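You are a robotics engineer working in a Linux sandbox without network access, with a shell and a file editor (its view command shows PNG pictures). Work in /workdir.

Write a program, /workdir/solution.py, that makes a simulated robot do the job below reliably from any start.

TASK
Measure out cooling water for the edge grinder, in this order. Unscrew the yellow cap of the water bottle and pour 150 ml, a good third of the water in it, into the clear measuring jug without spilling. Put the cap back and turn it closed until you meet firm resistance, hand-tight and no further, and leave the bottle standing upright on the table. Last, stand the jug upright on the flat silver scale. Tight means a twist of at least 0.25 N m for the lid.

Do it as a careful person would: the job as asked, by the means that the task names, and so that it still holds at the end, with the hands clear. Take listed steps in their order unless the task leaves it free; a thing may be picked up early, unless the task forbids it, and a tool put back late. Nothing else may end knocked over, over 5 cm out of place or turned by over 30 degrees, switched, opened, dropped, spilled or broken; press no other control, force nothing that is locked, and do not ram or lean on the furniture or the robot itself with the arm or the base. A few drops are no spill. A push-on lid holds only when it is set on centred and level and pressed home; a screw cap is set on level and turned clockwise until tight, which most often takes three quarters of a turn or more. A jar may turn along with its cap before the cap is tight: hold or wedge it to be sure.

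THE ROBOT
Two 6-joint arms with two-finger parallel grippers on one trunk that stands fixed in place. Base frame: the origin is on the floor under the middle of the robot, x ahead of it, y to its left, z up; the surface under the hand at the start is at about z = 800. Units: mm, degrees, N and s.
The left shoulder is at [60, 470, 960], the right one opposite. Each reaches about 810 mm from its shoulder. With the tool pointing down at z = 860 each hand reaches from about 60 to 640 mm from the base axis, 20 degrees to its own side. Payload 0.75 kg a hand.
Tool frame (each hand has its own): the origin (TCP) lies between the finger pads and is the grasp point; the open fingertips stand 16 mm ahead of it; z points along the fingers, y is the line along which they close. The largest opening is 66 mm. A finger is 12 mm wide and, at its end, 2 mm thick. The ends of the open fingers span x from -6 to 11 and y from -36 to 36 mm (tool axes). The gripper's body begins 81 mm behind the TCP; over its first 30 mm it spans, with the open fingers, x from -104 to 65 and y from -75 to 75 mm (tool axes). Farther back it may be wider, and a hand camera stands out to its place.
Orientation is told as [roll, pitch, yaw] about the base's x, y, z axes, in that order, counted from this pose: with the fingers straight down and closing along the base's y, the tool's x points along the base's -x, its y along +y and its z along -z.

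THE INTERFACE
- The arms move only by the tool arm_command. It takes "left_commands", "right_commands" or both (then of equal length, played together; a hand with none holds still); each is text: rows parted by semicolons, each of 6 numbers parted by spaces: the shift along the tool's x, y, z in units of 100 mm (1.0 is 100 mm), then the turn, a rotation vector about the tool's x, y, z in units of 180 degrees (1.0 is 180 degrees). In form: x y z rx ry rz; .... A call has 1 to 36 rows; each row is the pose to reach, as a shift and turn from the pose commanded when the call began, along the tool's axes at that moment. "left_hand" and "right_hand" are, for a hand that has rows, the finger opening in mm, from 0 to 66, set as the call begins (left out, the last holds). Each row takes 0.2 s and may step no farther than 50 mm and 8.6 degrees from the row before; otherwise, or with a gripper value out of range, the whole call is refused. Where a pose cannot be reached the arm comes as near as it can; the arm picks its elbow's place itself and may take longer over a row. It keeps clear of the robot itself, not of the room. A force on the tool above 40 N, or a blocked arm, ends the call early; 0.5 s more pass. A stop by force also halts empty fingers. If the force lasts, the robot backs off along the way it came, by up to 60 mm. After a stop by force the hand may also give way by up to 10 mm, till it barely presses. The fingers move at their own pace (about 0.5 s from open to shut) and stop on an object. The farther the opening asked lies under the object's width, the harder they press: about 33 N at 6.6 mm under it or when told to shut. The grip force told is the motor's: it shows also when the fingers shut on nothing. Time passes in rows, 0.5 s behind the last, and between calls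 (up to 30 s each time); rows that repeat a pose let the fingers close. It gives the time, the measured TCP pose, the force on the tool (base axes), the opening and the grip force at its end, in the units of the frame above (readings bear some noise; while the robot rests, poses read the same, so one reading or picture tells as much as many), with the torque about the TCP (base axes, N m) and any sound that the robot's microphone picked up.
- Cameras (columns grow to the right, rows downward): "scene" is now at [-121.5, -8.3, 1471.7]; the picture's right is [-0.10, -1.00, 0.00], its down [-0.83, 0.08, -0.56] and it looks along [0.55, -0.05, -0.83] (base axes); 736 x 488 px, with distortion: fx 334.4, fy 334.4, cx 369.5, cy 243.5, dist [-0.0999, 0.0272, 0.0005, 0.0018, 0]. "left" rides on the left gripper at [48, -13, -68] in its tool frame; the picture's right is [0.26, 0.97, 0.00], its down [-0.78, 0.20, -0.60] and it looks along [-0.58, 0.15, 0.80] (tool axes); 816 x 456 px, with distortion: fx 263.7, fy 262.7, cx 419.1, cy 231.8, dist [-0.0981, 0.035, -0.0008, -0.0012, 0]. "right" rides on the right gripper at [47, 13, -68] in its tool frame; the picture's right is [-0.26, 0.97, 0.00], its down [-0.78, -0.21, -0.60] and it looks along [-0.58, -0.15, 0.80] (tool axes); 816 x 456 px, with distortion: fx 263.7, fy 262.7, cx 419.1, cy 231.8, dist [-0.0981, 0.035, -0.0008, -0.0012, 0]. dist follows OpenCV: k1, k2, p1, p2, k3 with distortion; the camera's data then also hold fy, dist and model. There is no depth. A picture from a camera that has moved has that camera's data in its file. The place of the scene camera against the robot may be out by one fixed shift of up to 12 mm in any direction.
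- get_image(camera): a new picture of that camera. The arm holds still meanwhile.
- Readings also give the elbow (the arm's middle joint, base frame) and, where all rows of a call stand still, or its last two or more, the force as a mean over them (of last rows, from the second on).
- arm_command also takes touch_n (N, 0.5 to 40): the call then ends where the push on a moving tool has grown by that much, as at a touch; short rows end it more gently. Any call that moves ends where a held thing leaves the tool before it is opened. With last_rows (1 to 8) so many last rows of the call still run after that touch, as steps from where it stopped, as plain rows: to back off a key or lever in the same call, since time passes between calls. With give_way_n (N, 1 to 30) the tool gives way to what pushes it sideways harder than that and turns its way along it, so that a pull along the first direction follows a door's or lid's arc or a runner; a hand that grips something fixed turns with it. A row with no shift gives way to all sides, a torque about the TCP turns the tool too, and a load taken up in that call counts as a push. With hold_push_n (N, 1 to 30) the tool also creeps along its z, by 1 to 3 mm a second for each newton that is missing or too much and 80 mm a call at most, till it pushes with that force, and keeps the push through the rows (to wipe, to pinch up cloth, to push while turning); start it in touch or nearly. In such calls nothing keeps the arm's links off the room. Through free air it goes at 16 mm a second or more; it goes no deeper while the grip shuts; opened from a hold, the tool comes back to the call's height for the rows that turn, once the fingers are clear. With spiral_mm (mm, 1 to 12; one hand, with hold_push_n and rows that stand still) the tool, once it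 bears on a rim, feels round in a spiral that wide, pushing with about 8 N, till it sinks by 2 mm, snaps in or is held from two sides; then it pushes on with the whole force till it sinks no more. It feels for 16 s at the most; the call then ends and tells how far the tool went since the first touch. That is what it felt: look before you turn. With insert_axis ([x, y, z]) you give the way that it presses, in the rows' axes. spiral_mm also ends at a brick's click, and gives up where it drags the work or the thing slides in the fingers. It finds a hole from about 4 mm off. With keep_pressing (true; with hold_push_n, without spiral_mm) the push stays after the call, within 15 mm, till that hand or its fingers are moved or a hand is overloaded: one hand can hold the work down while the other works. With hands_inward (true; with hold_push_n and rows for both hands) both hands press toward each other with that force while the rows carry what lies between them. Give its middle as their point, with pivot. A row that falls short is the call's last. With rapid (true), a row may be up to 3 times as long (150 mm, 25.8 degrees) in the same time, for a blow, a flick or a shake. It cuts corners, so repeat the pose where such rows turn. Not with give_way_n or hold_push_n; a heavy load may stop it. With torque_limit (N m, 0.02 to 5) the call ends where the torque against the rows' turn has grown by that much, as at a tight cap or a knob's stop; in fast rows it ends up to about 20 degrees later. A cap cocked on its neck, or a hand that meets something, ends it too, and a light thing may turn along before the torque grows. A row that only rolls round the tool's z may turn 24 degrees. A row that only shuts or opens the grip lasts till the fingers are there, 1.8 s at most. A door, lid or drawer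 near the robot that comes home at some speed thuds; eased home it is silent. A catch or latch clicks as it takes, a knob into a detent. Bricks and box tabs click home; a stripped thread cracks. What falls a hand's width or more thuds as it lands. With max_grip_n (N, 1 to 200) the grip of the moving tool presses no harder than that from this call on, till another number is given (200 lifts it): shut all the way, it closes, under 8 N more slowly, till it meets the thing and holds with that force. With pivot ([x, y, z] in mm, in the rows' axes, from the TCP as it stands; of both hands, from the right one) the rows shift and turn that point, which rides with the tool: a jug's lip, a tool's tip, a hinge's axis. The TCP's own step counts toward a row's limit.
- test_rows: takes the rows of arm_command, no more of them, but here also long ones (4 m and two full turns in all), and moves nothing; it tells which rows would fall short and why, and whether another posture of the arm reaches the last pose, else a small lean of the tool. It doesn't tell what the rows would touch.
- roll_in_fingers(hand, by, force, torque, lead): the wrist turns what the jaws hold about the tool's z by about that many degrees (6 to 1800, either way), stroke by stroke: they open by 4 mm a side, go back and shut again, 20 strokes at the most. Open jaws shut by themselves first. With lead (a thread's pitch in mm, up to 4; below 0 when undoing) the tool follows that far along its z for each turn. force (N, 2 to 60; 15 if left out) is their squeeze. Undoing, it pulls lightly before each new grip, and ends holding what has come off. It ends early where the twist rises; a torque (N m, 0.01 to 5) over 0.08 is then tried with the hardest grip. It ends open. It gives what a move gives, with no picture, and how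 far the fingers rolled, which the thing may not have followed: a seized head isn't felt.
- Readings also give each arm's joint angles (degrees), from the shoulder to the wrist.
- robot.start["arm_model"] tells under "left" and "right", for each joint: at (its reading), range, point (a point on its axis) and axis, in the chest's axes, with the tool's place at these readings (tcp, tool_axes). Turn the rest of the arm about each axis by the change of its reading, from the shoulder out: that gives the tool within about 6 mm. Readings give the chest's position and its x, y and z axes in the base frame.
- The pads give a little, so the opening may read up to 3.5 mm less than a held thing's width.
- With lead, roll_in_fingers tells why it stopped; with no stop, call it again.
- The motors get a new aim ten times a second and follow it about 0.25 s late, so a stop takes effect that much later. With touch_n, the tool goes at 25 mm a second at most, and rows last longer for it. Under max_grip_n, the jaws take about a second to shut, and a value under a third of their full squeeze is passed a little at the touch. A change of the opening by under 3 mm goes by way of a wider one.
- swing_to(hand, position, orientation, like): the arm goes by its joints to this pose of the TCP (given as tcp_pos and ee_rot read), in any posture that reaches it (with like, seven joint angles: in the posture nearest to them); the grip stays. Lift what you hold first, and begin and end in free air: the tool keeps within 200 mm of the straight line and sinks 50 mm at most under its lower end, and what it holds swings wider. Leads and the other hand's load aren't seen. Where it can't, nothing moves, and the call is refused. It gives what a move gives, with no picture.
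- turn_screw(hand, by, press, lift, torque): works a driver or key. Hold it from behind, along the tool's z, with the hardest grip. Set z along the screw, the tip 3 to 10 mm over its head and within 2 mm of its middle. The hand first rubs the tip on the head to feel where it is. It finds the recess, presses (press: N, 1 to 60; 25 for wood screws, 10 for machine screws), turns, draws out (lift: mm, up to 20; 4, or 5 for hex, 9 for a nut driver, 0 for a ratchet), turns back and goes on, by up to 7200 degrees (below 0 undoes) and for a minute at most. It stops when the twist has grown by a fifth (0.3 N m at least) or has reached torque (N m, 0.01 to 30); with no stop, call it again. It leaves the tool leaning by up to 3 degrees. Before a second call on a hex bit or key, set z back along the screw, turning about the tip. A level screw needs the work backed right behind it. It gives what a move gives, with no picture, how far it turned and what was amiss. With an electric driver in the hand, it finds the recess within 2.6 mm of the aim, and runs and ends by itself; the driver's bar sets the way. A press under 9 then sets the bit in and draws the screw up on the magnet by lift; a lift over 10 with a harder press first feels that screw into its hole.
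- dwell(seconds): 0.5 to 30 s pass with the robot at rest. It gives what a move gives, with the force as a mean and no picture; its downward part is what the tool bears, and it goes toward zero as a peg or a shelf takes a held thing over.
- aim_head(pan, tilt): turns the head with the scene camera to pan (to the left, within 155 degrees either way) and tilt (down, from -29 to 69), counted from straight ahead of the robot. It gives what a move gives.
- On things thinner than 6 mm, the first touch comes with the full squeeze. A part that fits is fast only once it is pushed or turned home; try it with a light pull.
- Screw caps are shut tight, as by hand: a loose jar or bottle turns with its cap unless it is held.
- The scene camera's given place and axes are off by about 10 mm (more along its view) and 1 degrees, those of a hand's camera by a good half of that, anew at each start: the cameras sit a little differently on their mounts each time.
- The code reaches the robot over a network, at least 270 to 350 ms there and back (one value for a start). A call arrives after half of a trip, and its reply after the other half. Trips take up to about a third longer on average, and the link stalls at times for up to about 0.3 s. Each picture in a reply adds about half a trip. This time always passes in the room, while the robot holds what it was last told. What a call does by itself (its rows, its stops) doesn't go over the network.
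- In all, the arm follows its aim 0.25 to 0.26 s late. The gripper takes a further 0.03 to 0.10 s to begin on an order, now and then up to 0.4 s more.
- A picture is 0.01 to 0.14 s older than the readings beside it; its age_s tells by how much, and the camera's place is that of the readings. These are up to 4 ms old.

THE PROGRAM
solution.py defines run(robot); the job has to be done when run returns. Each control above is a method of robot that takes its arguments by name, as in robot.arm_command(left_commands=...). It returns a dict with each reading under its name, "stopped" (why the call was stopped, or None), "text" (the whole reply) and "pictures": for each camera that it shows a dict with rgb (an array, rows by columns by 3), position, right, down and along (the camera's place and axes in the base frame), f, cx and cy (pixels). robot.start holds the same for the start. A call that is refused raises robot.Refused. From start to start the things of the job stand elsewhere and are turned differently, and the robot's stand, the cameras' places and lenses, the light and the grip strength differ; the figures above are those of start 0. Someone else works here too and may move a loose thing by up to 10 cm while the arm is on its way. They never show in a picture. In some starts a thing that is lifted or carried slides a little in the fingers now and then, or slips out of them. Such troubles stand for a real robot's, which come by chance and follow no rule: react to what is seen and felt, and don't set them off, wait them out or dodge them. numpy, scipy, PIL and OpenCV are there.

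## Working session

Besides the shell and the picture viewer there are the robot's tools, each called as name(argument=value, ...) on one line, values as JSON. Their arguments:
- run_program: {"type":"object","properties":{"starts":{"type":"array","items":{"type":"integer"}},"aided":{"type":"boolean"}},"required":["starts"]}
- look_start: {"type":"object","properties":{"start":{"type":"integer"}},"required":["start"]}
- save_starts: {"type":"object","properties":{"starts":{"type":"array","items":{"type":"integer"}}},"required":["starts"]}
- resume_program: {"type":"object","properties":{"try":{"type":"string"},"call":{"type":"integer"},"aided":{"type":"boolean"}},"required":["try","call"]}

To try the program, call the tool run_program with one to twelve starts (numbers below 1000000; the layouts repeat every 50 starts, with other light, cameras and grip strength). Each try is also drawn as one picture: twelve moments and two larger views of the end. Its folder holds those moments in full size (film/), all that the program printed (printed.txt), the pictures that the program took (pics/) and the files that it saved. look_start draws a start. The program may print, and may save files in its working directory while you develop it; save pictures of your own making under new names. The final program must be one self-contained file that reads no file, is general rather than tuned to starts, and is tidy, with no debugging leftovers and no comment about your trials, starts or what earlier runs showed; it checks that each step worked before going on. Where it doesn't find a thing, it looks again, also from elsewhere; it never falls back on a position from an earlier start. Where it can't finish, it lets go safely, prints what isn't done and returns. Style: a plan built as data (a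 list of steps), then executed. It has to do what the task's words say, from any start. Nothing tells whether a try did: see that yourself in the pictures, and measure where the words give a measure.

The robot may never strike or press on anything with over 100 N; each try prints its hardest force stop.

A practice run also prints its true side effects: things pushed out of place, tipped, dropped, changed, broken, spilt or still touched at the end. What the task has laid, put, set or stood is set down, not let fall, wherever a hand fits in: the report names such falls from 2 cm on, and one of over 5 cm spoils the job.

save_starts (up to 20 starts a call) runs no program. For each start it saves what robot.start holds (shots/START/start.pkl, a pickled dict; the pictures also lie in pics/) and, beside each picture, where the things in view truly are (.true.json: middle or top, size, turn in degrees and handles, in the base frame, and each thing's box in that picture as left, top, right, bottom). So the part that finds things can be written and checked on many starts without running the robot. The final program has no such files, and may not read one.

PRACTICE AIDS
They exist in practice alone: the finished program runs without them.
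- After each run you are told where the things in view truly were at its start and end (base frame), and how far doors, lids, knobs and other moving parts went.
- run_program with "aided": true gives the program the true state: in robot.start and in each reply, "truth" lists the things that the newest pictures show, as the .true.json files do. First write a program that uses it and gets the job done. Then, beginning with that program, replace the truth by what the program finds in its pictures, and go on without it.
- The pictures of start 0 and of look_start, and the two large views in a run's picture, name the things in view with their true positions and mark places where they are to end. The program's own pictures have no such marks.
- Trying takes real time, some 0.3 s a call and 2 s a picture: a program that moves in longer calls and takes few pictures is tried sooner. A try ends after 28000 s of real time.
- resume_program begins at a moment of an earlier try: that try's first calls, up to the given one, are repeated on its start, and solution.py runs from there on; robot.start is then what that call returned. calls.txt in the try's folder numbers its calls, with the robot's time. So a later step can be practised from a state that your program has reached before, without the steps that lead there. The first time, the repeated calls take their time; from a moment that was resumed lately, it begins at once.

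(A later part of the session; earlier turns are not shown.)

```bash
cd /workdir && sed -n 1,520p dev/s3_job.py
```

```text
# ---------------------------------------------------------------- what is known of the room

BOTTLE_BALLS = np.array([[0.0, 0, z, 33] for z in range(20, 141, 15)] + [[0, 0, 160, 27], [0, 0, 180, 18], [0, 0, 202, 16]])
HANDLE_BALLS = np.array([[x, 0, z, 12] for x in (70, JUG_HANDLE - 12) for z in range(42, 119, 19)])
JUG_BALLS = np.array([[*(toward(a) * np.interp(z, [0, 125, 145], [JUG_BASE, JUG_RIM - 1, rim_radius(a)]) + z * UP), 2]
                      for z in (25, 55, 85, 115, 130, 145) for a in range(0, 360, 10)] + list(HANDLE_BALLS))
NO_BALLS = np.zeros((0, 4))
RESTS = {"left": Pose([280, 400, 1180], tool_axes(-18, 65)), "right": Pose([280, -400, 1180], tool_axes(18, 65))}


class Job:
    """The robot, and where the things are. The bottle's and the jug's poses are those of their bases."""

    def __init__(self, robot):
        self.robot = robot
        readings = dict(robot.start, stops=0)
        self.left, self.right = self.arms = [Arm(robot, readings, name) for name in ("left", "right")]
        self.eye = self.scale = self.jug = self.stand = self.felt = None
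        self.glass = NO_BALLS
        self.bottle_hold = self.cap_hold = None  # poses in the holding hand's frame
        self.hold_was_seen = False
        self.leg = None  # the carry of the jug that is under way
        self.neck_shift = np.zeros(3)  # from where the left arm puts the neck to where the right camera sees it
        self.tilt_reached = 0.0

    @property
    def bottle(self):
        return self.left.pose @ self.bottle_hold if self.bottle_hold else self.stand

    @property
    def hold_is_good(self):
        return self.hold_was_seen and (self.bottle_hold @ BOTTLE_GRASP).distance(Pose([0, 0, 0])) < 32

    @property
    def neck(self):
        return self.bottle.shifted(self.neck_shift)

    @property
    def yellow(self):
        """The profile of what is yellow on the bottle."""
        return BARE_RING if self.cap_hold else RING_AND_CAP

    def holding(self, bottle):
        """The left hand's pose that gives the bottle this pose."""
        return bottle @ self.bottle_hold.inverse()

    def look(self, pictures=1):
        taken = [self.robot.get_image(camera="scene")["pictures"]["scene"] for _ in range(pictures)]
        return View(dict(taken[0], rgb=np.mean([picture["rgb"] for picture in taken], 0)), self.eye)

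    def obstacles(self, arm, **instead):
        """What an arm has to keep clear of. The bottle and the jug may be given other poses, or None."""
        other = self.left if arm is self.right else self.right
        poses = {"bottle": self.bottle, "jug": self.jug, "other": other.pose, **instead}
        things = [placed(balls, poses[name]) for name, balls in (("bottle", BOTTLE_BALLS), ("jug", JUG_BALLS)) if poses[name]]
        return np.vstack([self.glass, other.balls(other.solve(poses["other"] or RESTS[other.name])), *things])

    def free_places(self, radius, near):
        """Places where the bare table was seen all round, the nearest first."""
        beside = abs(self.scale.inverse() @ self.felt)[:, :2] - [SCALE_LENGTH / 2, SCALE_WIDTH / 2]
        around = self.felt[:, None] + radius * toward(np.arange(0.0, 360, 45))
        seen = (cdist(around.reshape(-1, 3), self.felt).min(1).reshape(-1, 8) < 35).all(1)
        return sorted(self.felt[seen & (norm(beside.clip(0)) > radius + 15)], key=lambda place: norm(place - near))

    def rest(self, arm):
        if norm(arm.target.p - RESTS[arm.name].p) > 20:
            arm.sweep(RESTS[arm.name])


def taken_up(arm, poses, width=OPEN, load=NO_BALLS):
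    return np.vstack([balls for pose in poses for balls in (arm.balls(arm.solve(pose), width), placed(load, pose))])


def room(arm, poses, obstacles, width=OPEN, load=NO_BALLS):
    """The least gap that an arm and its load leave in these poses; far below zero where it cannot reach them."""
    for pose in poses:
        if arm.slack(pose) < 0:
            return arm.slack(pose) - 1000
    return gap(taken_up(arm, poses, width, load), obstacles)


# ---------------------------------------------------------------- finding the things

SURVEY = [(25, 380, 1170, -20, 70, -25), (45, 435, 1130, 15, 82, 40), (62, 420, 1130, 20, 55, -10), (45, 330, 1120, 0, 100, 0)]
VIEWPOINTS = [(25, 35), (0, 45), (45, 25), (20, 55), (-25, 30), (-20, 50), (0, 25), (12, 30), (-12, 38)]


def survey_with(arm):
    """Pictures of the table from four postures, each with its joint readings; the steepest first."""
    taken = []
    for heading, reach, z, lean, dip, roll in SURVEY:
        axes = about_z(heading * arm.side) @ turn([-lean * arm.side, 0, 0]) @ tool_axes(0, dip, roll * arm.side)
        arm.sweep(Pose(at_height(arm.shoulder + toward(heading * arm.side) * reach, z), axes), grip=OPEN)
        arm.wait(0.5)
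        taken.append((arm.look(), arm.solve(arm.pose, arm.joints) - arm.offsets))
    arm.mount = find_mount(arm, [view for view, _ in taken])
    return sorted(taken, key=lambda entry: entry[0].pose.R[2, 2])


def find_bottle(job, views):
    """The pose of the bottle, standing on the table, or None."""
    for view in views:
        for middle in yellow_spots(view):
            guess = Pose(at_height(view.on_level(middle, TABLE + job.yellow[:, 1].mean()), TABLE))
            if norm(guess.p - job.left.shoulder) < 780:
                found = fit_yellow(view, guess, job.yellow, [7, 7, 0.01])
                if found:
                    return found
    return None


def look_for_bottle(job):
    bottle = find_bottle(job, (look() for look in (job.look, job.left.look, job.right.look)))
    if not bottle:
        raise Trouble("the bottle is not to be seen standing on the table")
    return bottle


def views_of(job, arm, target):
    """Views of a point from one side after another, taken by an arm that keeps well clear of things."""
    for bearing, rise in VIEWPOINTS:
        direction = about_z(heading_of(arm.shoulder - target) + arm.side * bearing) @ about_y(-rise)[:, 0]
        poses = [arm.facing(target, target + distance * direction) for distance in range(260, 600, 40)]
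        around = job.obstacles(arm)
        pose = next((pose for pose in poses if arm.slack(pose) > 0 and pose.p[2] > 1070
                     and gap(np.vstack([arm.balls(q) for q in arm.way_to(pose)]), around) > 30), None)
        if pose:
            arm.sweep(pose)
            yield arm.look()


def look_for_jug(job, expected, scene, within=125.0):
    """The jug's pose, from the scene's view and more and more of the right hand's, until its rim stands out clearly."""
    rim = expected + JUG_HEIGHT * UP
    evidence = [rim_evidence(scene, rim[2])]
    for view in views_of(job, job.right, rim):
        evidence.append(rim_evidence(view, rim[2]))
        found, score = find_rim(evidence, rim[2], rim, within)
        note('  jug', found.p, heading_of(found.R[:, 0]), 'score', score)
        if score > 7 and norm(found.p - rim) < 8 or score > 9 and len(evidence) >= 3:
            job.rest(job.right)
            return found.shifted(-JUG_HEIGHT * UP)
    raise Trouble("the jug is not to be seen standing upright")


def jug_is_at(jug, views):
    """The jug's pose as the views show it, if that is next to the given one; else None."""
    rim = jug.p + JUG_HEIGHT * UP
    found, score = find_rim([rim_evidence(view, rim[2]) for view in views], rim[2], rim, 110)
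    note('  jug at', found.p - rim, heading_of(found.R[:, 0]), 'score', score)
    return jug.shifted(found.p - rim) if score > 5.5 and norm(found.p - rim) < 8 else None


def find_things(job):
    for arm in job.arms:
        arm.swing(Pose([300, -480 * arm.side, 1160], tool_axes(0, 90)))
    job.robot.aim_head(pan=-8 if job.eye else 3, tilt=47)
    job.eye = None
    scene = job.look(pictures=2)
    job.eye, taken, sightings = scene.pose, {}, []
    for arm in job.arms:
        taken[arm] = survey_with(arm)
        job.rest(arm)
        sightings += sight_table(arm, taken[arm], scene)
    job.eye = calibrate(scene, job.arms, sightings)
    views = [scene.seen_from(job.eye)]
    views += [view.seen_from(arm.forward(q + arm.offsets) @ arm.mount) for arm in job.arms for view, q in taken[arm]]
    job.felt = thinned(views[0].on_level(np.vstack([pixels for *_, pixels in sightings]), TABLE), 25)
    job.glass = np.array([[x, y, TABLE + z, 16] for x, y, _ in find_glass(views[0]) for z in (60, 115, 165)]).reshape(-1, 4)
    job.scale = next(filter(None, map(find_scale, views)), None)
    job.stand = find_bottle(job, [job.look()] + views)
    if not job.scale or not job.stand:
        raise Trouble(f"the {'bottle' if job.scale else 'scale'} is not to be seen")
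    rim, score = find_rim([rim_evidence(view, TABLE + JUG_HEIGHT) for view in views], TABLE + JUG_HEIGHT)
    job.jug = rim.shifted(-JUG_HEIGHT * UP)
    if score < 11:
        job.jug = look_for_jug(job, job.jug.p, job.look(2), within=400)
    note('found', job.stand.p, job.jug.p, heading_of(job.jug.R[:, 0]), score, job.scale.p, len(job.felt))


def check_jug(job):
    """Make sure that the jug still stands where it is thought to, or find it anew. Gives whether it did."""
    scene, before = job.look(2), job.jug
    if not jug_is_at(before, [scene]):
        found = look_for_jug(job, before.p, scene)
        if norm(found.p - before.p) > 8:
            job.jug = found
    return job.jug is before


# ---------------------------------------------------------------- the bottle

BOTTLE_GRIP = np.array([0.0, 0.0, 93.0])
BOTTLE_GRASP = Pose(BOTTLE_GRIP + [3, 0, 0], tool_axes(0, 0))
BOTTLE_PASS = Pose(BOTTLE_GRIP + [11, 0, 0], tool_axes(0, 0))  # deeper in, the open fingers stand wider apart
WORKING_HEIGHT = 95.0
FULL_WEIGHT, NEWTON_PER_ML = 4.3, 0.00981


def best_side(job, place):
    """An upright bottle's pose at a place, turned to where the left hand best gets at it, and the room there."""
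    arm = job.left
    options, around = [], job.obstacles(arm, bottle=None, other=None)
    for veer in sorted(range(-80, 81, 10), key=abs):
        bottle = Pose(place, about_z(heading_of(place - arm.shoulder) + veer))
        poses = [bottle @ BOTTLE_GRASP] + [bottle.shifted(z * UP) @ BOTTLE_PASS for z in (0, 60, 120, 192)]
        wrist_flipped = any(arm.solve(pose)[4] > 0 for pose in poses)
        spare = -2000 if wrist_flipped else room(arm, poses, around)
        options.append((min(spare, 20) - 0.1 * abs(veer), bottle, spare))
        if spare > 20:
            break
    return max(options, key=lambda option: option[0])[1:]


def close_in_on_bottle(job):
    """Bring the open left fingers round the cap; False if the bottle or the jug is no longer where it was."""
    arm = job.left
    job.stand, spare = best_side(job, job.stand.p)
    note('side', heading_of(job.stand.R[:, 0]) - heading_of(job.stand.p - arm.shoulder), spare)
    if spare < 0:
        raise Trouble("there is no room to take the bottle")
    axes = job.stand.R @ tool_axes(0, 50)
    arm.sweep(Pose(job.stand @ [0, 0, MOUTH] - 75 * axes[:, 2], axes), grip=OPEN)
    seen = fit_yellow(arm.look(), job.stand, job.yellow, [5, 5, 2], least=0.35)
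    if not seen:
        return False
    arm.sweep(seen.shifted(192 * UP) @ BOTTLE_PASS)
    arm.move(seen.shifted(142 * UP) @ BOTTLE_PASS, mm=10)
    if not job.cap_hold:
        seen = fit_yellow(arm.look(), seen, RING_AND_CAP, [2, 2, 1.5], least=0.25) and seen
    if not (seen and check_jug(job)):
        arm.move(arm.target.shifted(60 * UP))
        return False
    job.stand = Pose(at_height(seen.p, TABLE), seen.R)
    return True


def holds_bottle(arm):
    return 12 < arm.width < 64


def note_hold(job):
    """See how the bottle sits in the left fingers now. Gives whether it sits well."""
    arm, hold = job.left, BOTTLE_GRASP.inverse()
    if not holds_bottle(arm):
        raise Trouble("the bottle slipped out of the fingers")
    seen = arm.width > 50 and fit_label(arm.look().seen_from(arm.mount), hold, hold @ BOTTLE_GRIP)
    job.bottle_hold, job.hold_was_seen = seen or job.bottle_hold, bool(seen)
    return job.hold_is_good


def grip_bottle(job):
    """Come down round the bottle from its cap, shut the fingers, and lift it."""
    arm, grasp = job.left, job.stand @ BOTTLE_GRASP
    arm.move(job.stand.shifted(92 * UP) @ BOTTLE_PASS, mm=8)
    arm.settle(arm.target, mm=1.5, tries=2)
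    arm.move(job.stand @ BOTTLE_PASS, grasp, mm=6)
    arm.grip(0)
    tell(arm, 'grip')
    if not holds_bottle(arm):
        raise Trouble("the fingers missed the bottle")
    job.bottle_hold, job.hold_was_seen = arm.pose.inverse() @ job.stand, False
    arm.load = FULL_WEIGHT - NEWTON_PER_ML * WANTED_ML * (job.tilt_reached > 0)
    arm.move(grasp.shifted(WORKING_HEIGHT * UP), mm=7)
    note_hold(job); truth('water bottle')


def take_bottle(job):
    """Have the bottle well in the left hand; where it has slid far in the fingers, put it down and take it anew."""
    for _ in range(6):
        if job.bottle_hold and not job.hold_is_good:
            set_bottle_down(job)
        if not job.bottle_hold:
            job.rest(job.left)
            job.stand = look_for_bottle(job)
            if close_in_on_bottle(job):
                grip_bottle(job)
        if job.bottle_hold and job.hold_is_good:
            return
    raise Trouble("the bottle could not be taken")


def arc(pivot, start, end, bow):
    """Poses that lead from start to end round an upright axis, bowed in toward it."""
    swing = wrapped(heading_of(end.p - pivot) - heading_of(start.p - pivot))
    unswung = end.turned(about_z(-swing), pivot)
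    change = np.r_[unswung.p - start.p, turn_vector(unswung.R @ start.R.T)]
    inward = bow * toward(heading_of(pivot - start.p))
    return [start.nudged(share * change).shifted(np.sin(np.pi * share) * inward).turned(about_z(share * swing), pivot)
            for share in np.linspace(0, 1, len(start.line_to(end, 16, 4)) + 1 + bow // 10)]


def carry_bottle(job, bottle):
    """Carry the upright bottle to a pose, no higher than what is in the way asks for."""
    arm = job.left
    here, there = arm.target, job.holding(bottle)
    load, around = placed(BOTTLE_BALLS, job.bottle_hold), job.obstacles(arm, bottle=None)
    options = []
    for rise, bow in product(range(0, 140, 15), (0, 50, 100)):
        z = max(here.p[2], there.p[2]) + rise
        way = arc(arm.shoulder, *(Pose(at_height(pose.p, z), pose.R) for pose in (here, there)), bow)
        if not options or all(arm.slack(pose) > -3 for pose in way):
            options.append((gap(taken_up(arm, way, arm.width, load), around), way))
            if options[-1][0] > 22:
                break
    spare, way = max(options, key=lambda option: option[0])
    note('carry', way[0].p[2], spare, bow)
    if spare < 0:
        raise Trouble("there is no room to carry the bottle")
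    arm.move(*way, there, mm=20)
    if note_hold(job) and job.holding(bottle).distance(there) > 5:
        arm.move(job.holding(bottle), mm=4, degrees=1.5)


def present_bottle(job):
    """Hold the bottle upright where the right hand can work on it from above."""
    arm = job.left
    places = [np.array([x, y, TABLE + WORKING_HEIGHT + z]) for z in (0, 20) for y in (-160, -190) for x in (255, 230, 205)]
    poses = [Pose(place, about_z(heading_of(place - arm.shoulder))) for place in places]
    for _ in range(3):
        take_bottle(job)
        check_jug(job)
        load, around = placed(BOTTLE_BALLS, job.bottle_hold), job.obstacles(arm, bottle=None, other=None)
        carry_bottle(job, max(poses, key=lambda pose: min(35, room(arm, [job.holding(pose)], around, load=load))))
        tell(arm, 'station'); truth('water bottle')
        if job.hold_is_good:
            return
    raise Trouble("the bottle does not stay put in the fingers")


def place_for_bottle(job):
    """Where to stand the bottle: near where it stood, with room for the hand, and out of the jug's way."""
    options, start, end = [], job.jug.p, at_height(job.scale @ PAN, TABLE)
    legs = plan_legs(job, bottle=None)
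    way = np.vstack([[*start, JUG_HANDLE], [*end, JUG_HANDLE]] + [leg.balls() for leg in legs])
    for place in [job.stand.p] + job.free_places(40, job.stand.p)[:70]:
        clear = min(gap(placed(BOTTLE_BALLS, Pose(place)), balls) for balls in (way, job.obstacles(job.left, bottle=None, other=None)))
        if clear > 15 or not options:
            bottle, spare = best_side(job, place)
            options.append((min(clear, 35) + 2 * min(spare, 20) - 0.03 * norm(place - job.stand.p), bottle))
            if clear > 35 and spare > 20:
                break
    return max(options, key=lambda option: option[0])[1]


def set_down(arm, pose):
    """Lower a load to a pose, and on until it holds the hand up."""
    arm.move(pose, mm=2.5)
    arm.load = 0.0
    for depth in range(5, 100, 6):
        arm.move(pose.shifted(-depth * UP), mm=2)
        tell(arm, 'down')
        if arm.pose.p[2] > arm.target.p[2] + 2.5:
            return
    raise Trouble(f"nothing takes the {arm.name} hand's load")


def allow_for_slide(job):
    """Take a bottle whose label doesn't show to hang as low as the fingers' opening allows.

    One that leans far ahead is not fully righted, since that would bring the wrist down onto the table.
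    """
    if not job.hold_was_seen:
        sunk = np.interp(job.left.width, [36, 50, 56], [117, 72, 52])
        job.bottle_hold = BOTTLE_GRASP.inverse() @ Pose(-sunk * UP)
    lean = 90 - angle_between(UP, job.bottle_hold.R[:, 2])
    job.bottle_hold = job.bottle_hold.turned(about_y(min(0, 4 - lean)), np.zeros(3))


def set_bottle_down(job):
    """Stand the bottle on the table and leave it."""
    arm = job.left
    if norm((arm.target.p - job.stand.p)[:2]) > 25:
        note_hold(job)
        allow_for_slide(job)
        check_jug(job)
        job.stand = place_for_bottle(job)
        carry_bottle(job, job.stand.shifted(28 * UP))
    allow_for_slide(job)
    set_down(arm, job.holding(job.stand))
    job.bottle_hold = None; arm.look(); truth('water bottle')
    arm.grip(OPEN)
    clear = job.stand.shifted(207 * UP) @ BOTTLE_PASS
    arm.move(Pose(at_height(clear.p, arm.target.p[2] + 8), clear.R), clear, mm=9)
    job.rest(arm)


def stand_bottle(job):
    if job.bottle_hold:
        set_bottle_down(job)
    job.stand = look_for_bottle(job); truth('water bottle', 'lid')


# ---------------------------------------------------------------- the cap

CAP_GRASP, CAP_OPENING = 213.0, 52.0
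CAP_IN_HAND = Pose([0, 0.4, CAP_GRASP], np.diag([1.0, -1.0, -1.0]))
ON_THREAD, ON_MOUTH = 3.8, 10.0  # how far above its closed place the loose cap rests
STROKE = 160.0
FIRM_TWIST, LEAST_TWIST = 0.38, 0.29  # N m


def over_bottle(job, height, roll, aside=0.0):
    """The right hand's pose on the bottle's axis, pointing down at it; or aside, with the camera nearer the axis."""
    place = job.neck @ [0, 0, height]
    axes = tool_axes(heading_of(place - job.right.shoulder), 90, roll + job.right.offsets[5])
    return Pose(place, turn_onto(UP, job.neck.R[:, 2]) @ axes) @ Pose([-aside, 0, 0])


def holds_cap(arm):
    return 25 < arm.width < 36


def sight_neck(job, stops, aside):
    """Look down at the neck from these heights and rolls, and note where the lines of sight cross."""
    height_spread = 0.01 if job.cap_hold else 5  # the bare ring's height shows poorly; it is known from the cap's
    weights = np.diag(1 / np.square([30, 30, height_spread]))
    total = weights @ job.neck_shift
    for height, roll in stops:
        job.right.sweep(over_bottle(job, MOUTH + height, roll, aside))
        view = job.right.look()
        seen = fit_yellow(view, job.neck, job.yellow, [7, 7, 2], least=0.35)
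        if not seen:
            raise Trouble("the bottle's neck is not to be seen")
        sight = unit(seen @ (job.yellow[:, 1].mean() * UP) - view.pose.p)
        across = (np.eye(3) - 0.98 * np.outer(sight, sight)) / 0.5 ** 2
        weights, total = weights + across, total + across @ (seen.p - job.bottle.p)
        job.neck_shift = np.linalg.solve(weights, total)
        note('neck shift', seen.p - job.bottle.p, job.neck_shift, 'axis', job.neck.R[:, 2] * 57.3)


def grip_cap(job, roll):
    arm = job.right
    arm.grip(CAP_OPENING)
    sight_neck(job, [(45, 0), (32, roll)], 15)
    arm.move(over_bottle(job, MOUTH + 28, roll), mm=6)
    arm.move(over_bottle(job, CAP_GRASP, roll), mm=4)
    arm.settle(over_bottle(job, CAP_GRASP, roll))
    arm.grip(0)
    tell(arm, 'cap')
    if not holds_cap(arm):
        raise Trouble("the fingers missed the cap")


def regrip_cap(job, roll):
    arm = job.right
    arm.grip(46)
    arm.screw(roll - arm.roll)
    seen = fit_yellow(arm.look(), job.neck, RING_AND_CAP, [3, 3, 0.5])
    if not seen:
        raise Trouble("the cap is not to be seen on the bottle")
    job.neck_shift = at_height(seen.p - job.bottle.p, job.neck_shift[2])
    arm.settle(over_bottle(job, CAP_GRASP, roll))
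    arm.grip(0)
    if not holds_cap(arm):
        raise Trouble("the fingers missed the cap")


def unscrew_cap(job):
    arm = job.right
    if job.cap_hold:
        return
    present_bottle(job)
    grip_cap(job, STROKE)
    for _ in range(4):
        arm.screw(-20, THREAD_PITCH, degrees=3)
        arm.screw(20 - 2 * STROKE, THREAD_PITCH)
        seat, before = arm.target, job.bottle.inverse() @ arm.pose.p
        tell(arm, 'unscrewed'); note('seat', job.neck.inverse() @ arm.pose.p)
        arm.draw_back(15, mm=2)
        if holds_cap(arm) and (job.bottle.inverse() @ arm.pose.p)[2] > before[2] + 8:
            job.cap_hold = CAP_IN_HAND
            arm.draw_back(35)
            note_cap(job, arm.look()); truth('lid')
            job.rest(arm)
            return
        arm.grip(46)
        arm.move(seat, mm=3)
        regrip_cap(job, STROKE)
    raise Trouble("the cap does not come off")


def note_cap(job, view):
    """See how the cap sits in the right fingers now."""
    seen = holds_cap(job.right) and fit_yellow(view.seen_from(job.right.mount), job.cap_hold, CAP, [4, 0.5, 4])
    if not seen:
        raise Trouble("the cap is not to be seen in the fingers")
    job.cap_hold = seen


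def cap_on_neck(job):
    """Where the held cap's edge is, counted from its place on the closed bottle."""
    return job.right.pose @ job.cap_hold @ CAP_EDGE - job.neck @ CAP_EDGE


def set_cap_on(job):
    """Line the held cap up with the ring on the bottle's neck, and lower it until it sits on the thread."""
    arm = job.right

    def cap_at(height, aside):
        pose = over_bottle(job, CAP_GRASP, -STROKE)
        return pose.shifted(job.neck @ (CAP_EDGE + height * UP) + aside - pose @ job.cap_hold @ CAP_EDGE)

    sight_neck(job, [(42, 0), (32, -STROKE)], 35)
    arm.move(cap_at(28, np.zeros(3)), mm=6)
    for aside in [np.zeros(3), *(2.2 * toward(np.array([0.0, 180, 60, 240, 120, 300])))]:
        note_cap(job, arm.look())
        arm.move(cap_at(15, aside), mm=4)
        arm.settle(cap_at(15, aside), mm=0.6)
        note('above', cap_on_neck(job)); arm.look(); truth('water bottle', 'lid')
        arm.move(arm.target @ Pose([0, 0, 15]), mm=1.5)
        note('on', cap_on_neck(job)); tell(arm); tell(job.left); arm.look(); truth('water bottle', 'lid')
        if cap_on_neck(job)[2] < (ON_THREAD + ON_MOUTH) / 2:
            job.cap_hold = None
            return
        arm.draw_back(18, mm=4)
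    raise Trouble("the cap does not go onto the neck")


def twist(job):
```

```bash
cd /workdir && sed -n 520,860p dev/s3_job.py
```

```text
def twist(job):
    """The torque between cap and bottle, as both wrists feel it."""
    return (job.right.moment[2] - job.left.moment[2]) / 2


def tighten_cap(job):
    """Turn the cap on in small steps, until it resists firmly or the fingers slip on it."""
    arm, twists = job.right, []
    while len(twists) < 110:
        if arm.roll > STROKE:
            regrip_cap(job, -60)
        arm.screw(4 if twists and twists[-1] > 0.15 else 8, THREAD_PITCH, degrees=4)
        twists.append(twist(job))
        note('twist', arm.roll, arm.joints[5] - arm.goal[5], arm.moment[2], job.left.moment[2], (job.neck.inverse() @ arm.pose.p))
        if len(twists) >= 4 and min(twists[-4:]) > LEAST_TWIST or min(twists[-2:]) > LEAST_TWIST and twists[-1] > FIRM_TWIST:
            return
    raise Trouble("the cap does not get tight")


def close_bottle(job):
    """Screw the cap on. One that is on the neck from a try that went wrong is first taken off again."""
    arm = job.right
    unscrew_cap(job)
    present_bottle(job)
    set_cap_on(job)
    arm.screw(0.75 * THREAD_TURN, THREAD_PITCH)
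    tighten_cap(job)
    arm.grip(CAP_OPENING)
    arm.draw_back(50)
    seen = fit_yellow(arm.look(), job.neck, RING_AND_CAP, [4, 4, 2], least=0.5); truth('water bottle', 'lid')
    job.rest(arm)
    if not seen:
        raise Trouble("the cap is not to be seen sitting level on the bottle")


# ---------------------------------------------------------------- pouring

WAITING_TILT, BRIM_TILT, POURING_TILT = 64.0, 76.0, 85.1


def pouring_way(job):
    """The bottle's pose over the jug as a function of its tilt, from the side that leaves the most room."""
    def way(heading, side, height):
        def bottle_at(tilt):
            axes = about_z(heading) @ turn([-side * tilt, 0, 0])
            back = np.interp(tilt, [0, 45, 60], [155, 45, 22])
            above = np.interp(tilt, [0, 45, 60, 68, 85], [165, 130, 62, 42, 28])
            lip = rim + (height + above) * UP - back * toward(heading + 90 * side)
            return Pose(lip - axes @ [0, side * MOUTH_RADIUS, MOUTH], axes)
        return bottle_at

    options, rim = [], job.jug.p + JUG_HEIGHT * UP
    to_jug = (rim - job.left.shoulder)[:2]
    load, around = placed(BOTTLE_BALLS, job.bottle_hold), job.obstacles(job.left, bottle=None, other=None)
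    for side, veer, height in product((1, -1), (0, 15, -15, 30, -30), (0, 12, 25)):
        bottle_at = way(heading_of(to_jug) - side * np.degrees(np.arcsin(135 / norm(to_jug))) + veer, side, height)
        poses = [job.holding(bottle_at(tilt)) for tilt in (0, 15, 30, 45, 55, 62, 68, 76, 88)]
        spare = room(job.left, poses, around, job.left.width, load)
        stretch = max(0, 80 - job.left.solve(poses[0])[2])
        options.append((min(spare, 14) - 0.1 * abs(veer) - 0.15 * (height + stretch) + 2 * side, spare, bottle_at))
        options[-1][2].dbg = side, veer, height
    _, spare, bottle_at = max(options, key=lambda option: option[0])
    note('pour way', bottle_at.dbg, spare)
    if spare < 3:
        raise Trouble("there is no room to pour")
    return bottle_at


def tilt_bottle(job, bottle_at, start, end, degrees):
    tilts = np.linspace(start, end, int(abs(end - start) / degrees) + 2)[1:]
    job.left.follow([job.holding(bottle_at(tilt)) for tilt in tilts])


def bottle_tilt(job):
    return angle_between(UP, job.bottle.R[:, 2])


def bring_mouth_over_jug(job, bottle_at):
    """Tilt the bottle, short of pouring. Gives whether it is still well held and the jug still under its mouth."""
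    for start, end, degrees in ((0, 45, 2.5), (45, WAITING_TILT, 1.5)):
        tilt_bottle(job, bottle_at, start, end, degrees)
        if not (note_hold(job) and check_jug(job)):
            return False
    return True


def let_water_run(job, bottle_at):
    """Tilt the bottle as far as leaves the rest of its water standing level with the lip, and let it run out."""
    arm, tilt = job.left, POURING_TILT - 1
    tilt_bottle(job, bottle_at, WAITING_TILT, BRIM_TILT, 1)
    arm.load = FULL_WEIGHT - NEWTON_PER_ML * WANTED_ML / 2
    tilt_bottle(job, bottle_at, BRIM_TILT, tilt, 0.3)
    note_hold(job)
    held = 0
    for _ in range(8):
        missing = POURING_TILT - bottle_tilt(job)
        if missing > 0.15:
            tilt_bottle(job, bottle_at, tilt, tilt + 0.9 * missing, 0.3)
            tilt, held = tilt + 0.9 * missing, 0
        elif held < 2:
            arm.wait(3.5)
            held += 1
        note('tilt', tilt, bottle_tilt(job), angle_between(UP, -arm.pose.R[:, 0]))
    job.tilt_reached = bottle_tilt(job)
    note_hold(job); note('TILT', job.tilt_reached, bottle_tilt(job), angle_between(UP, -arm.pose.R[:, 0])); job.look(); truth('water bottle')


def check_water(job):
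    check_jug(job)
    views = chain([job.look(2)], views_of(job, job.right, job.jug.p + JUG_HEIGHT * UP))
    if not any(water_shows(view, job.jug) for view in views):
        raise Trouble("no water is to be seen in the jug")
    job.rest(job.right)


def pour_water(job):
    for _ in range(5):
        if job.tilt_reached > POURING_TILT - 0.3:
            return
        take_bottle(job)
        check_jug(job)
        bottle_at = pouring_way(job)
        carry_bottle(job, bottle_at(0))
        try:
            if job.hold_is_good and bring_mouth_over_jug(job, bottle_at):
                let_water_run(job, bottle_at)
        finally:
            if holds_bottle(job.left):
                tilt_bottle(job, bottle_at, bottle_tilt(job), 0, 2.5)
    raise Trouble("the bottle could not be tilted over the jug")


# ---------------------------------------------------------------- the jug

RIM_OPENING, JUG_LIFT, JUG_WEIGHT = 40.0, 28.0, 3.1
JUG_SWING = np.array([9.0, -7.0, 0.0])  # how the pinch shifts the jug's base: ahead of the fingers, and across them


class Leg:
    """One carry of the jug, pinched by its wall: the hand's poses from coming in to having left."""

    def __init__(self, arm, jug, place, dip, side, veer, end_veer):
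        def pinch(base, veer):
            heading = about_z(heading_of(base - arm.shoulder) + 5 * side + veer)
            return Pose(base + heading @ [np.interp(dip, [40, 90], [19, 0]), 53 * side, JUG_HEIGHT - 20],
                        heading @ turn([-4 * side, 0, 0]) @ tool_axes(0, dip))

        self.arm, self.take = arm, pinch(jug.p, veer)
        self.hold = self.take.inverse() @ jug.shifted(about_z(heading_of(self.take.R[:, 1]) - 90) @ (JUG_SWING * [1, side, 1]))
        self.put = pinch(place, end_veer)
        self.put = self.put.shifted(place - (self.put @ self.hold).p)
        self.from_handle = abs(heading_of(jug.inverse() @ self.take.p))
        top = max(jug.p[2], place[2]) + JUG_LIFT
        self.lifted, self.over = self.take.shifted((top - jug.p[2]) * UP), self.put.shifted((top - place[2]) * UP)
        self.before, self.after = self.take.shifted(60 * UP), self.put.shifted(60 * UP)
        self.merit = 0.5 * dip - 0.1 * (abs(veer) + abs(end_veer))
        self.dbg = arm.name, dip, side, veer, end_veer, place

    def balls(self):
        """The room that the arm and the jug take up on their way."""
        carried = [self.take, self.lifted, *self.lifted.line_to(self.over, 35, 20), self.put]
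        return np.vstack([taken_up(self.arm, [self.before, self.after], RIM_OPENING),
                          taken_up(self.arm, carried, RIM_OPENING, placed(JUG_BALLS[::2], self.hold))])


def aloof(pose):
    """A pose of the hand well clear of the jug, from which it can come straight to the given one."""
    return Pose(pose.p + 60 * UP - 60 * toward(heading_of(-np.cross(pose.R[:, 1], -UP))), pose.R)


def possible_legs(job, arm, jug, place, end_veers, **instead):
    """The ways in which an arm can carry the jug to a place, the best first."""
    legs = [Leg(arm, jug, place, *choice) for choice in product((75, 60, 50, 42), (1, -1), range(-60, 61, 12), end_veers)]
    around = job.obstacles(arm, jug=None, other=None, **instead)
    for leg in sorted(legs, key=lambda leg: -leg.merit):
        poses = [leg.before, leg.after, aloof(leg.before), aloof(leg.after), leg.take, leg.put]
        if (45 < leg.from_handle < 130 and all(arm.slack(pose) > 0 for pose in poses)
                and gap(arm.balls(arm.solve(leg.take), RIM_OPENING), placed(HANDLE_BALLS, jug)) > 8
                and gap(leg.balls(), around) > 10):
            yield leg


def plan_legs(job, **instead):
    """The carries that bring the jug onto the scale: one if a hand reaches that far, else two by way of the table."""
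    pan = job.scale @ PAN

    def onto_pan(jug, arms):
        legs = (next(possible_legs(job, arm, jug, pan + short * unit(at_height(arm.shoulder - pan, 0)), (0, 25, -25), **instead), None)
                for short in (0, 20) for arm in arms)
        return max(filter(None, legs), key=lambda leg: leg.merit - 0.4 * norm((leg.put @ leg.hold).p - pan), default=None)

    direct = onto_pan(job.jug, job.arms)
    if direct:
        return [direct]
    for place in job.free_places(JUG_BASE, at_height(pan, TABLE) + [-40, 170, 0])[:8]:
        for arm in job.arms:
            for first in islice(possible_legs(job, arm, job.jug, place, (0, 30, -30), **instead), 6):
                second = onto_pan(first.put @ first.hold, [job.right])
                if second:
                    return [first, second]
    return []


def holds_jug(arm):
    return 0.8 < arm.width < 16


def set_jug_down(job, put):
    arm = job.leg.arm
    set_down(arm, put)
    arm.look(); truth('measuring jug')
    job.jug, job.leg = put @ job.leg.hold, None
    arm.grip(RIM_OPENING)
    above = put.shifted(60 * UP)
    arm.move(above, aloof(above), mm=8)
    job.rest(arm)


def carry_jug(job, leg):
    """Carry the jug one leg, unless it is no longer where the leg begins."""
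    arm = leg.arm
    note('leg', leg.dbg)
    arm.sweep(aloof(leg.before), RIM_OPENING)
    arm.move(leg.before, mm=10)
    if not jug_is_at(job.jug, [job.look(2), arm.look()]):
        arm.move(aloof(leg.before))
        job.rest(arm)
        return
    arm.move(leg.take, mm=6)
    arm.grip(0)
    tell(arm, 'pinch'); arm.look(); truth('measuring jug')
    if not holds_jug(arm):
        raise Trouble("the fingers missed the jug's wall")
    job.leg, arm.load = leg, JUG_WEIGHT
    arm.move(leg.lifted, mm=4)
    tell(arm, 'lifted')
    arm.move(leg.over, mm=10, degrees=3)
    tell(arm, 'over'); arm.look(); truth('measuring jug')
    set_jug_down(job, leg.put)


def stand_jug(job):
    check_jug(job)
    for _ in range(5):
        if job.jug.p[2] < TABLE + 5:
            scene = job.look()
            job.scale, job.stand = find_scale(scene) or job.scale, find_bottle(job, [scene]) or job.stand
        elif norm(job.jug.p - job.scale @ PAN) < 35:
            return
        legs = plan_legs(job)
        if not legs:
            raise Trouble("no hand can bring the jug to the scale")
        carry_jug(job, legs[0])
        job.jug = look_for_jug(job, job.jug.p, job.look(2)); truth('measuring jug')
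    raise Trouble("the jug did not get onto the scale")


# ---------------------------------------------------------------- the plan

def withdraw(job, arm, opening=None):
    """Open a hand where it is, and take it straight up and away."""
    arm.load = 0.0
    if opening:
        arm.grip(opening)
    if arm.target.p[2] < 1150:
        arm.move(arm.target.shifted(max(45, 1085 - arm.target.p[2]) * UP), mm=8)
    job.rest(arm)


def recover(job):
    """After trouble: find out what is still held, put the jug down, and bring free hands out of the way."""
    leg = job.leg
    if leg:
        put, over = min((leg.take, leg.lifted), (leg.put, leg.over), key=lambda end: norm(end[0].p - leg.arm.pose.p))
        if holds_jug(leg.arm):
            leg.arm.move(over, mm=8, degrees=3)
            set_jug_down(job, put)
        else:
            job.jug, job.leg = Pose(at_height(leg.arm.pose.p, put.p[2]), leg.arm.pose.R) @ leg.hold, None
    if not holds_cap(job.right):
        job.cap_hold = None
    withdraw(job, job.right, None if job.cap_hold else 46)
    if not (job.bottle_hold and holds_bottle(job.left)):
        job.bottle_hold = None
        withdraw(job, job.left, OPEN if abs(job.left.pose.R[2, 2]) < 0.3 else RIM_OPENING)


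def let_go(job):
    """Put down what is still held: the bottle, and the cap on a free place of the table."""
    if job.bottle_hold:
        set_bottle_down(job)
    if job.cap_hold:
        arm, around = job.right, job.obstacles(job.right)
        poses = (Pose(place + 16 * UP, tool_axes(heading_of(place - arm.shoulder), 90)) for place in job.free_places(40, RESTS["right"].p))
        pose = next((pose for pose in poses if room(arm, [pose, pose.shifted(200 * UP)], around) > 15), None)
        if pose:
            arm.sweep(pose.shifted(250 * UP))
            arm.move(pose.shifted(25 * UP), mm=12)
            arm.move(pose, mm=3)
            withdraw(job, arm, CAP_OPENING)


PLAN = [
    ("find the things", find_things),
    ("take the bottle", take_bottle),
    ("unscrew the cap", unscrew_cap),
    ("pour 150 ml into the jug", pour_water),
    ("screw the cap back on", close_bottle),
    ("stand the bottle on the table", stand_bottle),
    ("see that the water is in the jug", check_water),
    ("stand the jug on the scale", stand_jug),
]


def attempt(job, *steps):
    """Do steps in turn. Gives whether they all worked."""
    try:
        for step in steps:
            step(job)
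    except (Trouble, job.robot.Refused) as trouble:
        print(f"Trouble: {trouble}."); note('TROUBLE', trouble)
        job.look(); job.left.look(); job.right.look(); truth('water bottle', 'lid', 'measuring jug')
        return False
    return True


def run(robot):
    job = Job(robot)
    for number, (_, step) in enumerate(PLAN):
        if not (attempt(job, step) or attempt(job, recover, step) or attempt(job, recover, step)):
            attempt(job, recover, let_go)
            print("Not done: " + "; ".join(name for name, _ in PLAN[number:]) + ".")
            return
```

View /workdir/dev/m.png

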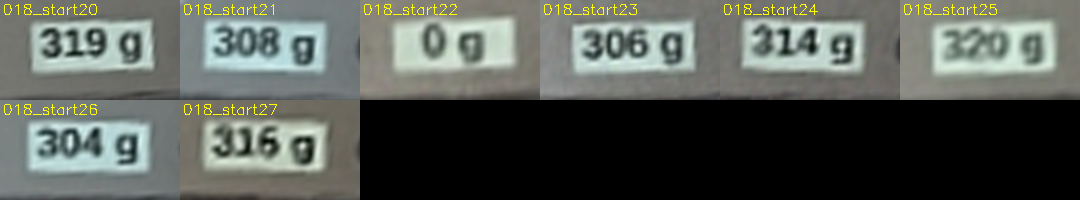

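```bash
cd /workdir && awk 'f||/water 36/{f=1;print}' runs/018_start22/n.txt | cut -c1-330
```

```text
[143 350]   water 36 50.51
[143 350] == stand the jug on the scale
[145 350]   jug at [ 0.  -0.6  0. ] 159.0 score 7.16
[146 350]   scale 0.72 0.66
[146 350]   yellow 5 [340.5  74.6 800. ] moved [ 0.2 -0.  -0. ] share 1.0
[146 350] leg ('left', 42, 1, 12, 25, array([ 443.6, -121.6,  818. ]))
[151 365]   jug at [0.6 0.  0. ] 162.0 score 9.64
[153 372] pinch left [664.8 110.6 924.1] err [-0.6 -0.1 -1.2] [ 0.1 -0.1 -0. ] q [ 33.  48.  53. -16.  32.  26.] F [ 3.  -2.   0.4] [0.03, -0.05, 0.02] w 10.7 32.8
[154 372]   TRUE measuring jug [622.0, 69.0, 874.0] 160.0 2 [800.0, 948.0]
[155 377] lifted left [665.8 110.3 969.4] err [ 0.5 -0.3 -1.9] [ 0.4 -0.2 -0.6] q [ 33.  47.  47. -13.  39.  22.] F [ 8.  -5.3 -3.1] [-0.09, -0.34, -0.07] w 10.7 32.3
[156 378]    > arm_command ['stopped in row 4 (left hand): the force on the tool passed its limit at 40 N (the readings are from after the stop); the commanded pose is now the measured one']
[156 378] TROUBLE the left arm was stopped (stopped in row 4 (left hand): the force on the tool passed its limit at 40 N (the readings are from after the stop); the commanded pose is now the measured one)
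[159 378]   TRUE water bottle [343.0, 72.0, 906.0] -32.0 0 [800.0, 1013.0]
[159 378]   TRUE lid [343.0, 72.0, 1010.0] 26.0 0 [1004.0, 1017.0]
[159 378]   TRUE measuring jug [611.0, 64.0, 909.0] 159.0 1 [835.0, 983.0]
[163 390] down left [666.7 110.8 924.4] err [1.4 0.1 4.1] [ 0.3 -0.6 -0.4] q [ 33.  48.  53. -16.  32.  26.] F [-0.4  0.1 -1.5] [0.15, -0.16, 0.05] w 10.5 32.7
[164 390]   TRUE measuring jug [624.0, 70.0, 874.0] 159.0 1 [799.0, 948.0]
[170 408] == stand the jug on the scale
[172 408]   jug at [-1.3 10.1  0. ] -12.0 score 7.42
[174 414]   jug [635.   66.6 945.3] 159.0 score 13.06
[176 420]   jug [635.   66.9 945.3] 159.0 score 15.58
[178 426]   scale 0.72 0.66
[178 426]   yellow 5 [340.5  74.6 800. ] moved [ 0.3  0.1 -0. ] share 1.0
[178 426] leg ('left', 42, 1, 12, 25, array([ 442.5, -123.6,  818. ]))
[183 435]   jug at [-0.6  1.8  0. ] 162.0 score 6.64
[185 443] pinch left [668.3 111.4 924.6] err [-0.5 -0.3 -0.7] [0.3 0.  0.1] q [ 33.  49.  52. -16.  33.  26.] F [ 2.5 -0.4 -0.4] [-0.01, -0.06, 0.03] w 10.5 32.9
[186 443]   TRUE measuring jug [626.0, 70.0, 874.0] 160.0 2 [800.0, 948.0]
[187 447] lifted left [668.5 110.7 970.9] err [-0.2 -1.  -0.4] [ 0.6  0.  -0.5] q [ 33.  47.  46. -13.  40.  22.] F [ 16.8 -13.1   0.1] [0.31, 0.26, 0.1] w 10.5 33.5
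[188 449]    > arm_command ['stopped in row 3 (left hand): the force on the tool passed its limit at 40 N (the readings are from after the stop); the commanded pose is now the measured one']
[188 449] TROUBLE the left arm was stopped (stopped in row 3 (left hand): the force on the tool passed its limit at 40 N (the readings are from after the stop); the commanded pose is now the measured one)
[191 449]   TRUE water bottle [343.0, 72.0, 906.0] -32.0 0 [800.0, 1013.0]
[191 449]   TRUE lid [343.0, 72.0, 1010.0] 26.0 0 [1004.0, 1017.0]
[191 449]   TRUE measuring jug [616.0, 66.0, 904.0] 160.0 1 [829.0, 979.0]
[195 462] down left [669.3 112.2 924.9] err [0.5 0.5 4.6] [ 0.1 -0.7 -0.2] q [ 33.  49.  52. -16.  32.  26.] F [-13.8  11.4  -4.7] [-0.02, -0.41, -0.12] w 10.3 33.5
[196 462]   TRUE measuring jug [627.0, 71.0, 874.0] 160.0 2 [799.0, 949.0]
[202 479] == stand the jug on the scale
[204 479]   jug at [-2.8 10.6  0. ] 159.0 score 5.54
[206 485]   jug [637.1  67.5 945.3] 159.0 score 12.3
[208 491]   jug [637.4  67.5 945.3] 159.0 score 15.26
[210 497]   scale 0.73 0.66
[210 497]   yellow 5 [340.5  74.6 800. ] moved [ 0.4  0.1 -0. ] share 1.0
[210 497] TROUBLE no hand can bring the jug to the scale
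[213 497]   TRUE water bottle [343.0, 72.0, 906.0] -32.0 0 [800.0, 1013.0]
[213 497]   TRUE lid [343.0, 72.0, 1010.0] 26.0 0 [1004.0, 1017.0]
[213 497]   TRUE measuring jug [627.0, 68.0, 872.0] 160.0 0 [800.0, 945.0]
```

```bash
cd /workdir && cat dev/devtail.py; awk 'f||/water 36/{f=1;print}' runs/018_start26/n.txt | cut -c1-260; grep -n "^37[5-9]\|^44[6-9]" runs/018_start22/calls.txt | cut -c1-400
```

```text
# ---- dev
import pickle, time
np.set_printoptions(precision=1,suppress=True,linewidth=200)
TRUTH={}; LOG=[]; STATE={}
def note(*a): print('[%d %.0f]'%(len(LOG),STATE.get('clock',0)),*[round(float(x),2) if isinstance(x,(float,np.floating)) else x for x in a],file=NOTES,flush=True)
NOTES=open('n.txt','w')
class Spy:
    def __init__(s,r):
        s._r=r; s.start=r.start; s.Refused=r.Refused; STATE.update({k:v for k,v in r.start.items() if k.startswith(('left_','right_','clock'))})
        for t in r.start.get('truth',[]): TRUTH[t['name']]=t
    def __getattr__(s,n):
        def f(**kw):
            r=getattr(s._r,n)(**kw); STATE.update({k:v for k,v in r.items() if k.startswith(('left_','right_','clock'))})
            tr=[t for t in r.get('truth',[]) if 'squa' not in t['name']]
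            for t in tr: TRUTH[t['name']]=t
            LOG.append(dict(name=n,kw=kw,text=r['text'],stopped=r['stopped'],state=dict(STATE),truth=tr))
            ex=[l for l in r['text'].split('\n') if not l.startswith(('left_','right_','chest','head','clock','taken','stops so far')) and 'joints allow' not in l]
            if ex: note('   >',n,ex)
            return r
        return f
def tell(a,tag=''):
    g=a.forward(a.goal); note(tag,a.name,a.pose.p,'err',a.pose.p-g.p,turn_vector(a.pose.R@g.R.T),'q',a.joints.round(),'F',a.force,a.readings[a.name+'_moment'],'w',a.width,a.readings[a.name+'_finger_force'])
def truth(*names):
    for n in names:
        if n in TRUTH: note('  TRUE',*[v if k in('name','centre','yaw','tilt','foot_top_z') else (k,v) for k,v in TRUTH[n].items() if k not in('size','handles')])
KEEP={}
def keep(k,v): KEEP.setdefault(k,[]).append((len(LOG),v))
def _enc(x):
    if isinstance(x,Pose): return ('P',x.p,x.R)
    return x
def _dec(x): return Pose(x[1],x[2]) if isinstance(x,tuple) and x and isinstance(x[0],str) and x[0]=='P' else x
def _dump(job): return [{k:_enc(v) for k,v in o.__dict__.items() if k not in('robot','readings','left','right','arms') and not callable(v) and not isinstance(v,Arm)} for o in[job]+job.arms]
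if 'PLAN' in globals():
    def _wrap(n,f):
        def g(job):
            if 'RESUME' in globals() and RESUME:
                import base64
                for o,d in zip([job]+job.arms,pickle.loads(base64.b64decode(RESUME.pop()))): o.__dict__.update({k:_dec(v) for k,v in d.items()})
            keep('job',(f.__name__,pickle.dumps(_dump(job)))); note('==',n); return f(job)
        return g
    if 'FROM' in globals(): PLAN=PLAN[[f.__name__ for n,f in PLAN].index(FROM):]
    if globals().get('UPTO'): PLAN=PLAN[:[f.__name__ for n,f in PLAN].index(UPTO)+1]
    PLAN=[(n,_wrap(n,globals()[f.__name__])) for n,f in PLAN]
    _look=Arm.look
    def _l(a):
        v=_look(a); keep('views',(a.name,dict(v.picture,rgb=cv2.imencode('.png',v.rgb)[1],tool=(a.pose.p,a.pose.R),width=a.width,clock=STATE['clock']),v.pose.p,v.pose.R,dict(TRUTH))); return v
    Arm.look=_l
    _slook=Job.look
    def _s(j,pictures=1):
        v=_slook(j,pictures); keep('views',('scene',dict(v.picture,rgb=cv2.imencode('.png',v.rgb.round().astype(np.uint8))[1]),v.pose.p,v.pose.R,dict(TRUTH))); return v
    Job.look=_s
_run=globals().get('main') or run
def run(robot):
    t=time.process_time()
    try: _run(Spy(robot))
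    finally: pickle.dump((LOG,KEEP),open('log.pkl','wb')); print('cpu',round(time.process_time()-t))
[142 332]   water 36 50.82
[142 332] == stand the jug on the scale
[144 332]   jug at [0.  0.6 0. ] 0.0 score 10.42
[145 332]   scale 0.81 0.76
[145 332]   yellow 5 [523.9 218.  800. ] moved [-1.  -0.9 -0. ] share 1.0
[145 332] leg ('right', 50, 1, 0, 0, array([ 454.9, -133.7,  818. ]))
[150 346]   jug at [0. 0. 0.] 0.0 score 9.67
[152 353] pinch right [470.9  72.2 926.8] err [-0.2 -0.1  1.5] [ 0.2  0.2 -0.4] q [54. 46. 54. -5. 41.  2.] F [2.8 3.5 0.6] [0.13, 0.04, 0.0] w 3.2 33.0
[153 353]   TRUE measuring jug [536.0, 31.0, 875.0] 14.0 2 [798.0, 952.0]
[154 357] lifted right [471.   73.5 972.2] err [-0.1  1.1  0.9] [ 0.4  0.1 -0.1] q [54. 44. 47. -4. 48.  1.] F [10.2 13.9  0.4] [-0.33, 0.39, -0.11] w 3.2 32.8
[155 359]    > arm_command ['stopped in row 3 (right hand): the force on the tool passed its limit at 40 N (the readings are from after the stop); the commanded pose is now the measured one']
[155 359] TROUBLE the right arm was stopped (stopped in row 3 (right hand): the force on the tool passed its limit at 40 N (the readings are from after the stop); the commanded pose is now the measured one)
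[158 359]   TRUE water bottle [532.0, 211.0, 906.0] -8.0 0 [800.0, 1013.0]
[158 359]   TRUE lid [532.0, 211.0, 1010.0] 47.0 0 [1004.0, 1017.0]
[158 359]   TRUE measuring jug [530.0, 21.0, 907.0] 13.0 2 [832.0, 982.0]
[162 370] down right [471.4  73.7 926.1] err [0.3 1.3 5.8] [ 0.8 -0.3 -0.2] q [54. 46. 54. -5. 40.  2.] F [-2.6 -5.2 -2. ] [0.37, -0.27, 0.08] w 3.2 33.1
[163 370]   TRUE measuring jug [537.0, 33.0, 875.0] 14.0 3 [798.0, 953.0]
[169 388] == stand the jug on the scale
[171 388]   jug at [4.6 6.  0. ] 15.0 score 9.54
[172 388]   scale 0.81 0.75
[172 388]   yellow 5 [523.9 218.  800. ] moved [-0.8 -1.  -0. ] share 1.0
[172 388] leg ('right', 50, -1, -24, 0, array([ 455. , -133.8,  818. ]))
[177 398]   jug at [4. 6. 0.] 15.0 score 10.49
[179 406] pinch right [545.9 -14.1 925.2] err [-1.1 -0.3 -0.1] [-0.5  0.1  0.3] q [ 48.  44.  56. -22.  45.  41.] F [2.8 4.1 0.8] [-0.35, 0.32, -0.11] w 5.8 32.7
[180 406]   TRUE measuring jug [539.0, 31.0, 874.0] 16.0 1 [799.0, 949.0]
[181 410] lifted right [547.  -13.6 970.7] err [ 0.1  0.1 -0.6] [-0.5 -0.3  0.6] q [ 48.  43.  50. -20.  51.  37.] F [15.9 17.6  2.5] [-0.5, 0.26, -0.16] w 4.8 33.0
[182 415] over right [ 494.7 -177.9  970.5] err [-0.1  1.2 -0.8] [-0.1 -0.3  0.5] q [ 32.  12. 102.  12.  27. -12.] F [ 5.4  4.7 -2.7] [-0.32, 0.08, 0.08] w 4.6 33.4
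[183 415]   TRUE measuring jug [475.0, -136.0, 920.0] 29.0 3 [841.0, 999.0]
[185 421] down right [ 496.4 -179.8  944.6] err [ 1.6 -0.6  6.3] [ 0.3 -0.6 -0. ] q [ 31.  14. 104.  15.  22. -14.] F [ 1.8 -1.7  6.2] [-0.47, 0.95, 0.15] w 4.6 32.9
[186 421]   TRUE measuring jug [477.0, -136.0, 895.0] 28.0 4 [814.0, 975.0]
[193 437]   jug [ 459.5 -131.1  963.3] 21.0 score 9.95
[194 441]   TRUE measuring jug [477.0, -134.0, 890.0] 20.0 0 [818.0, 963.0]
```

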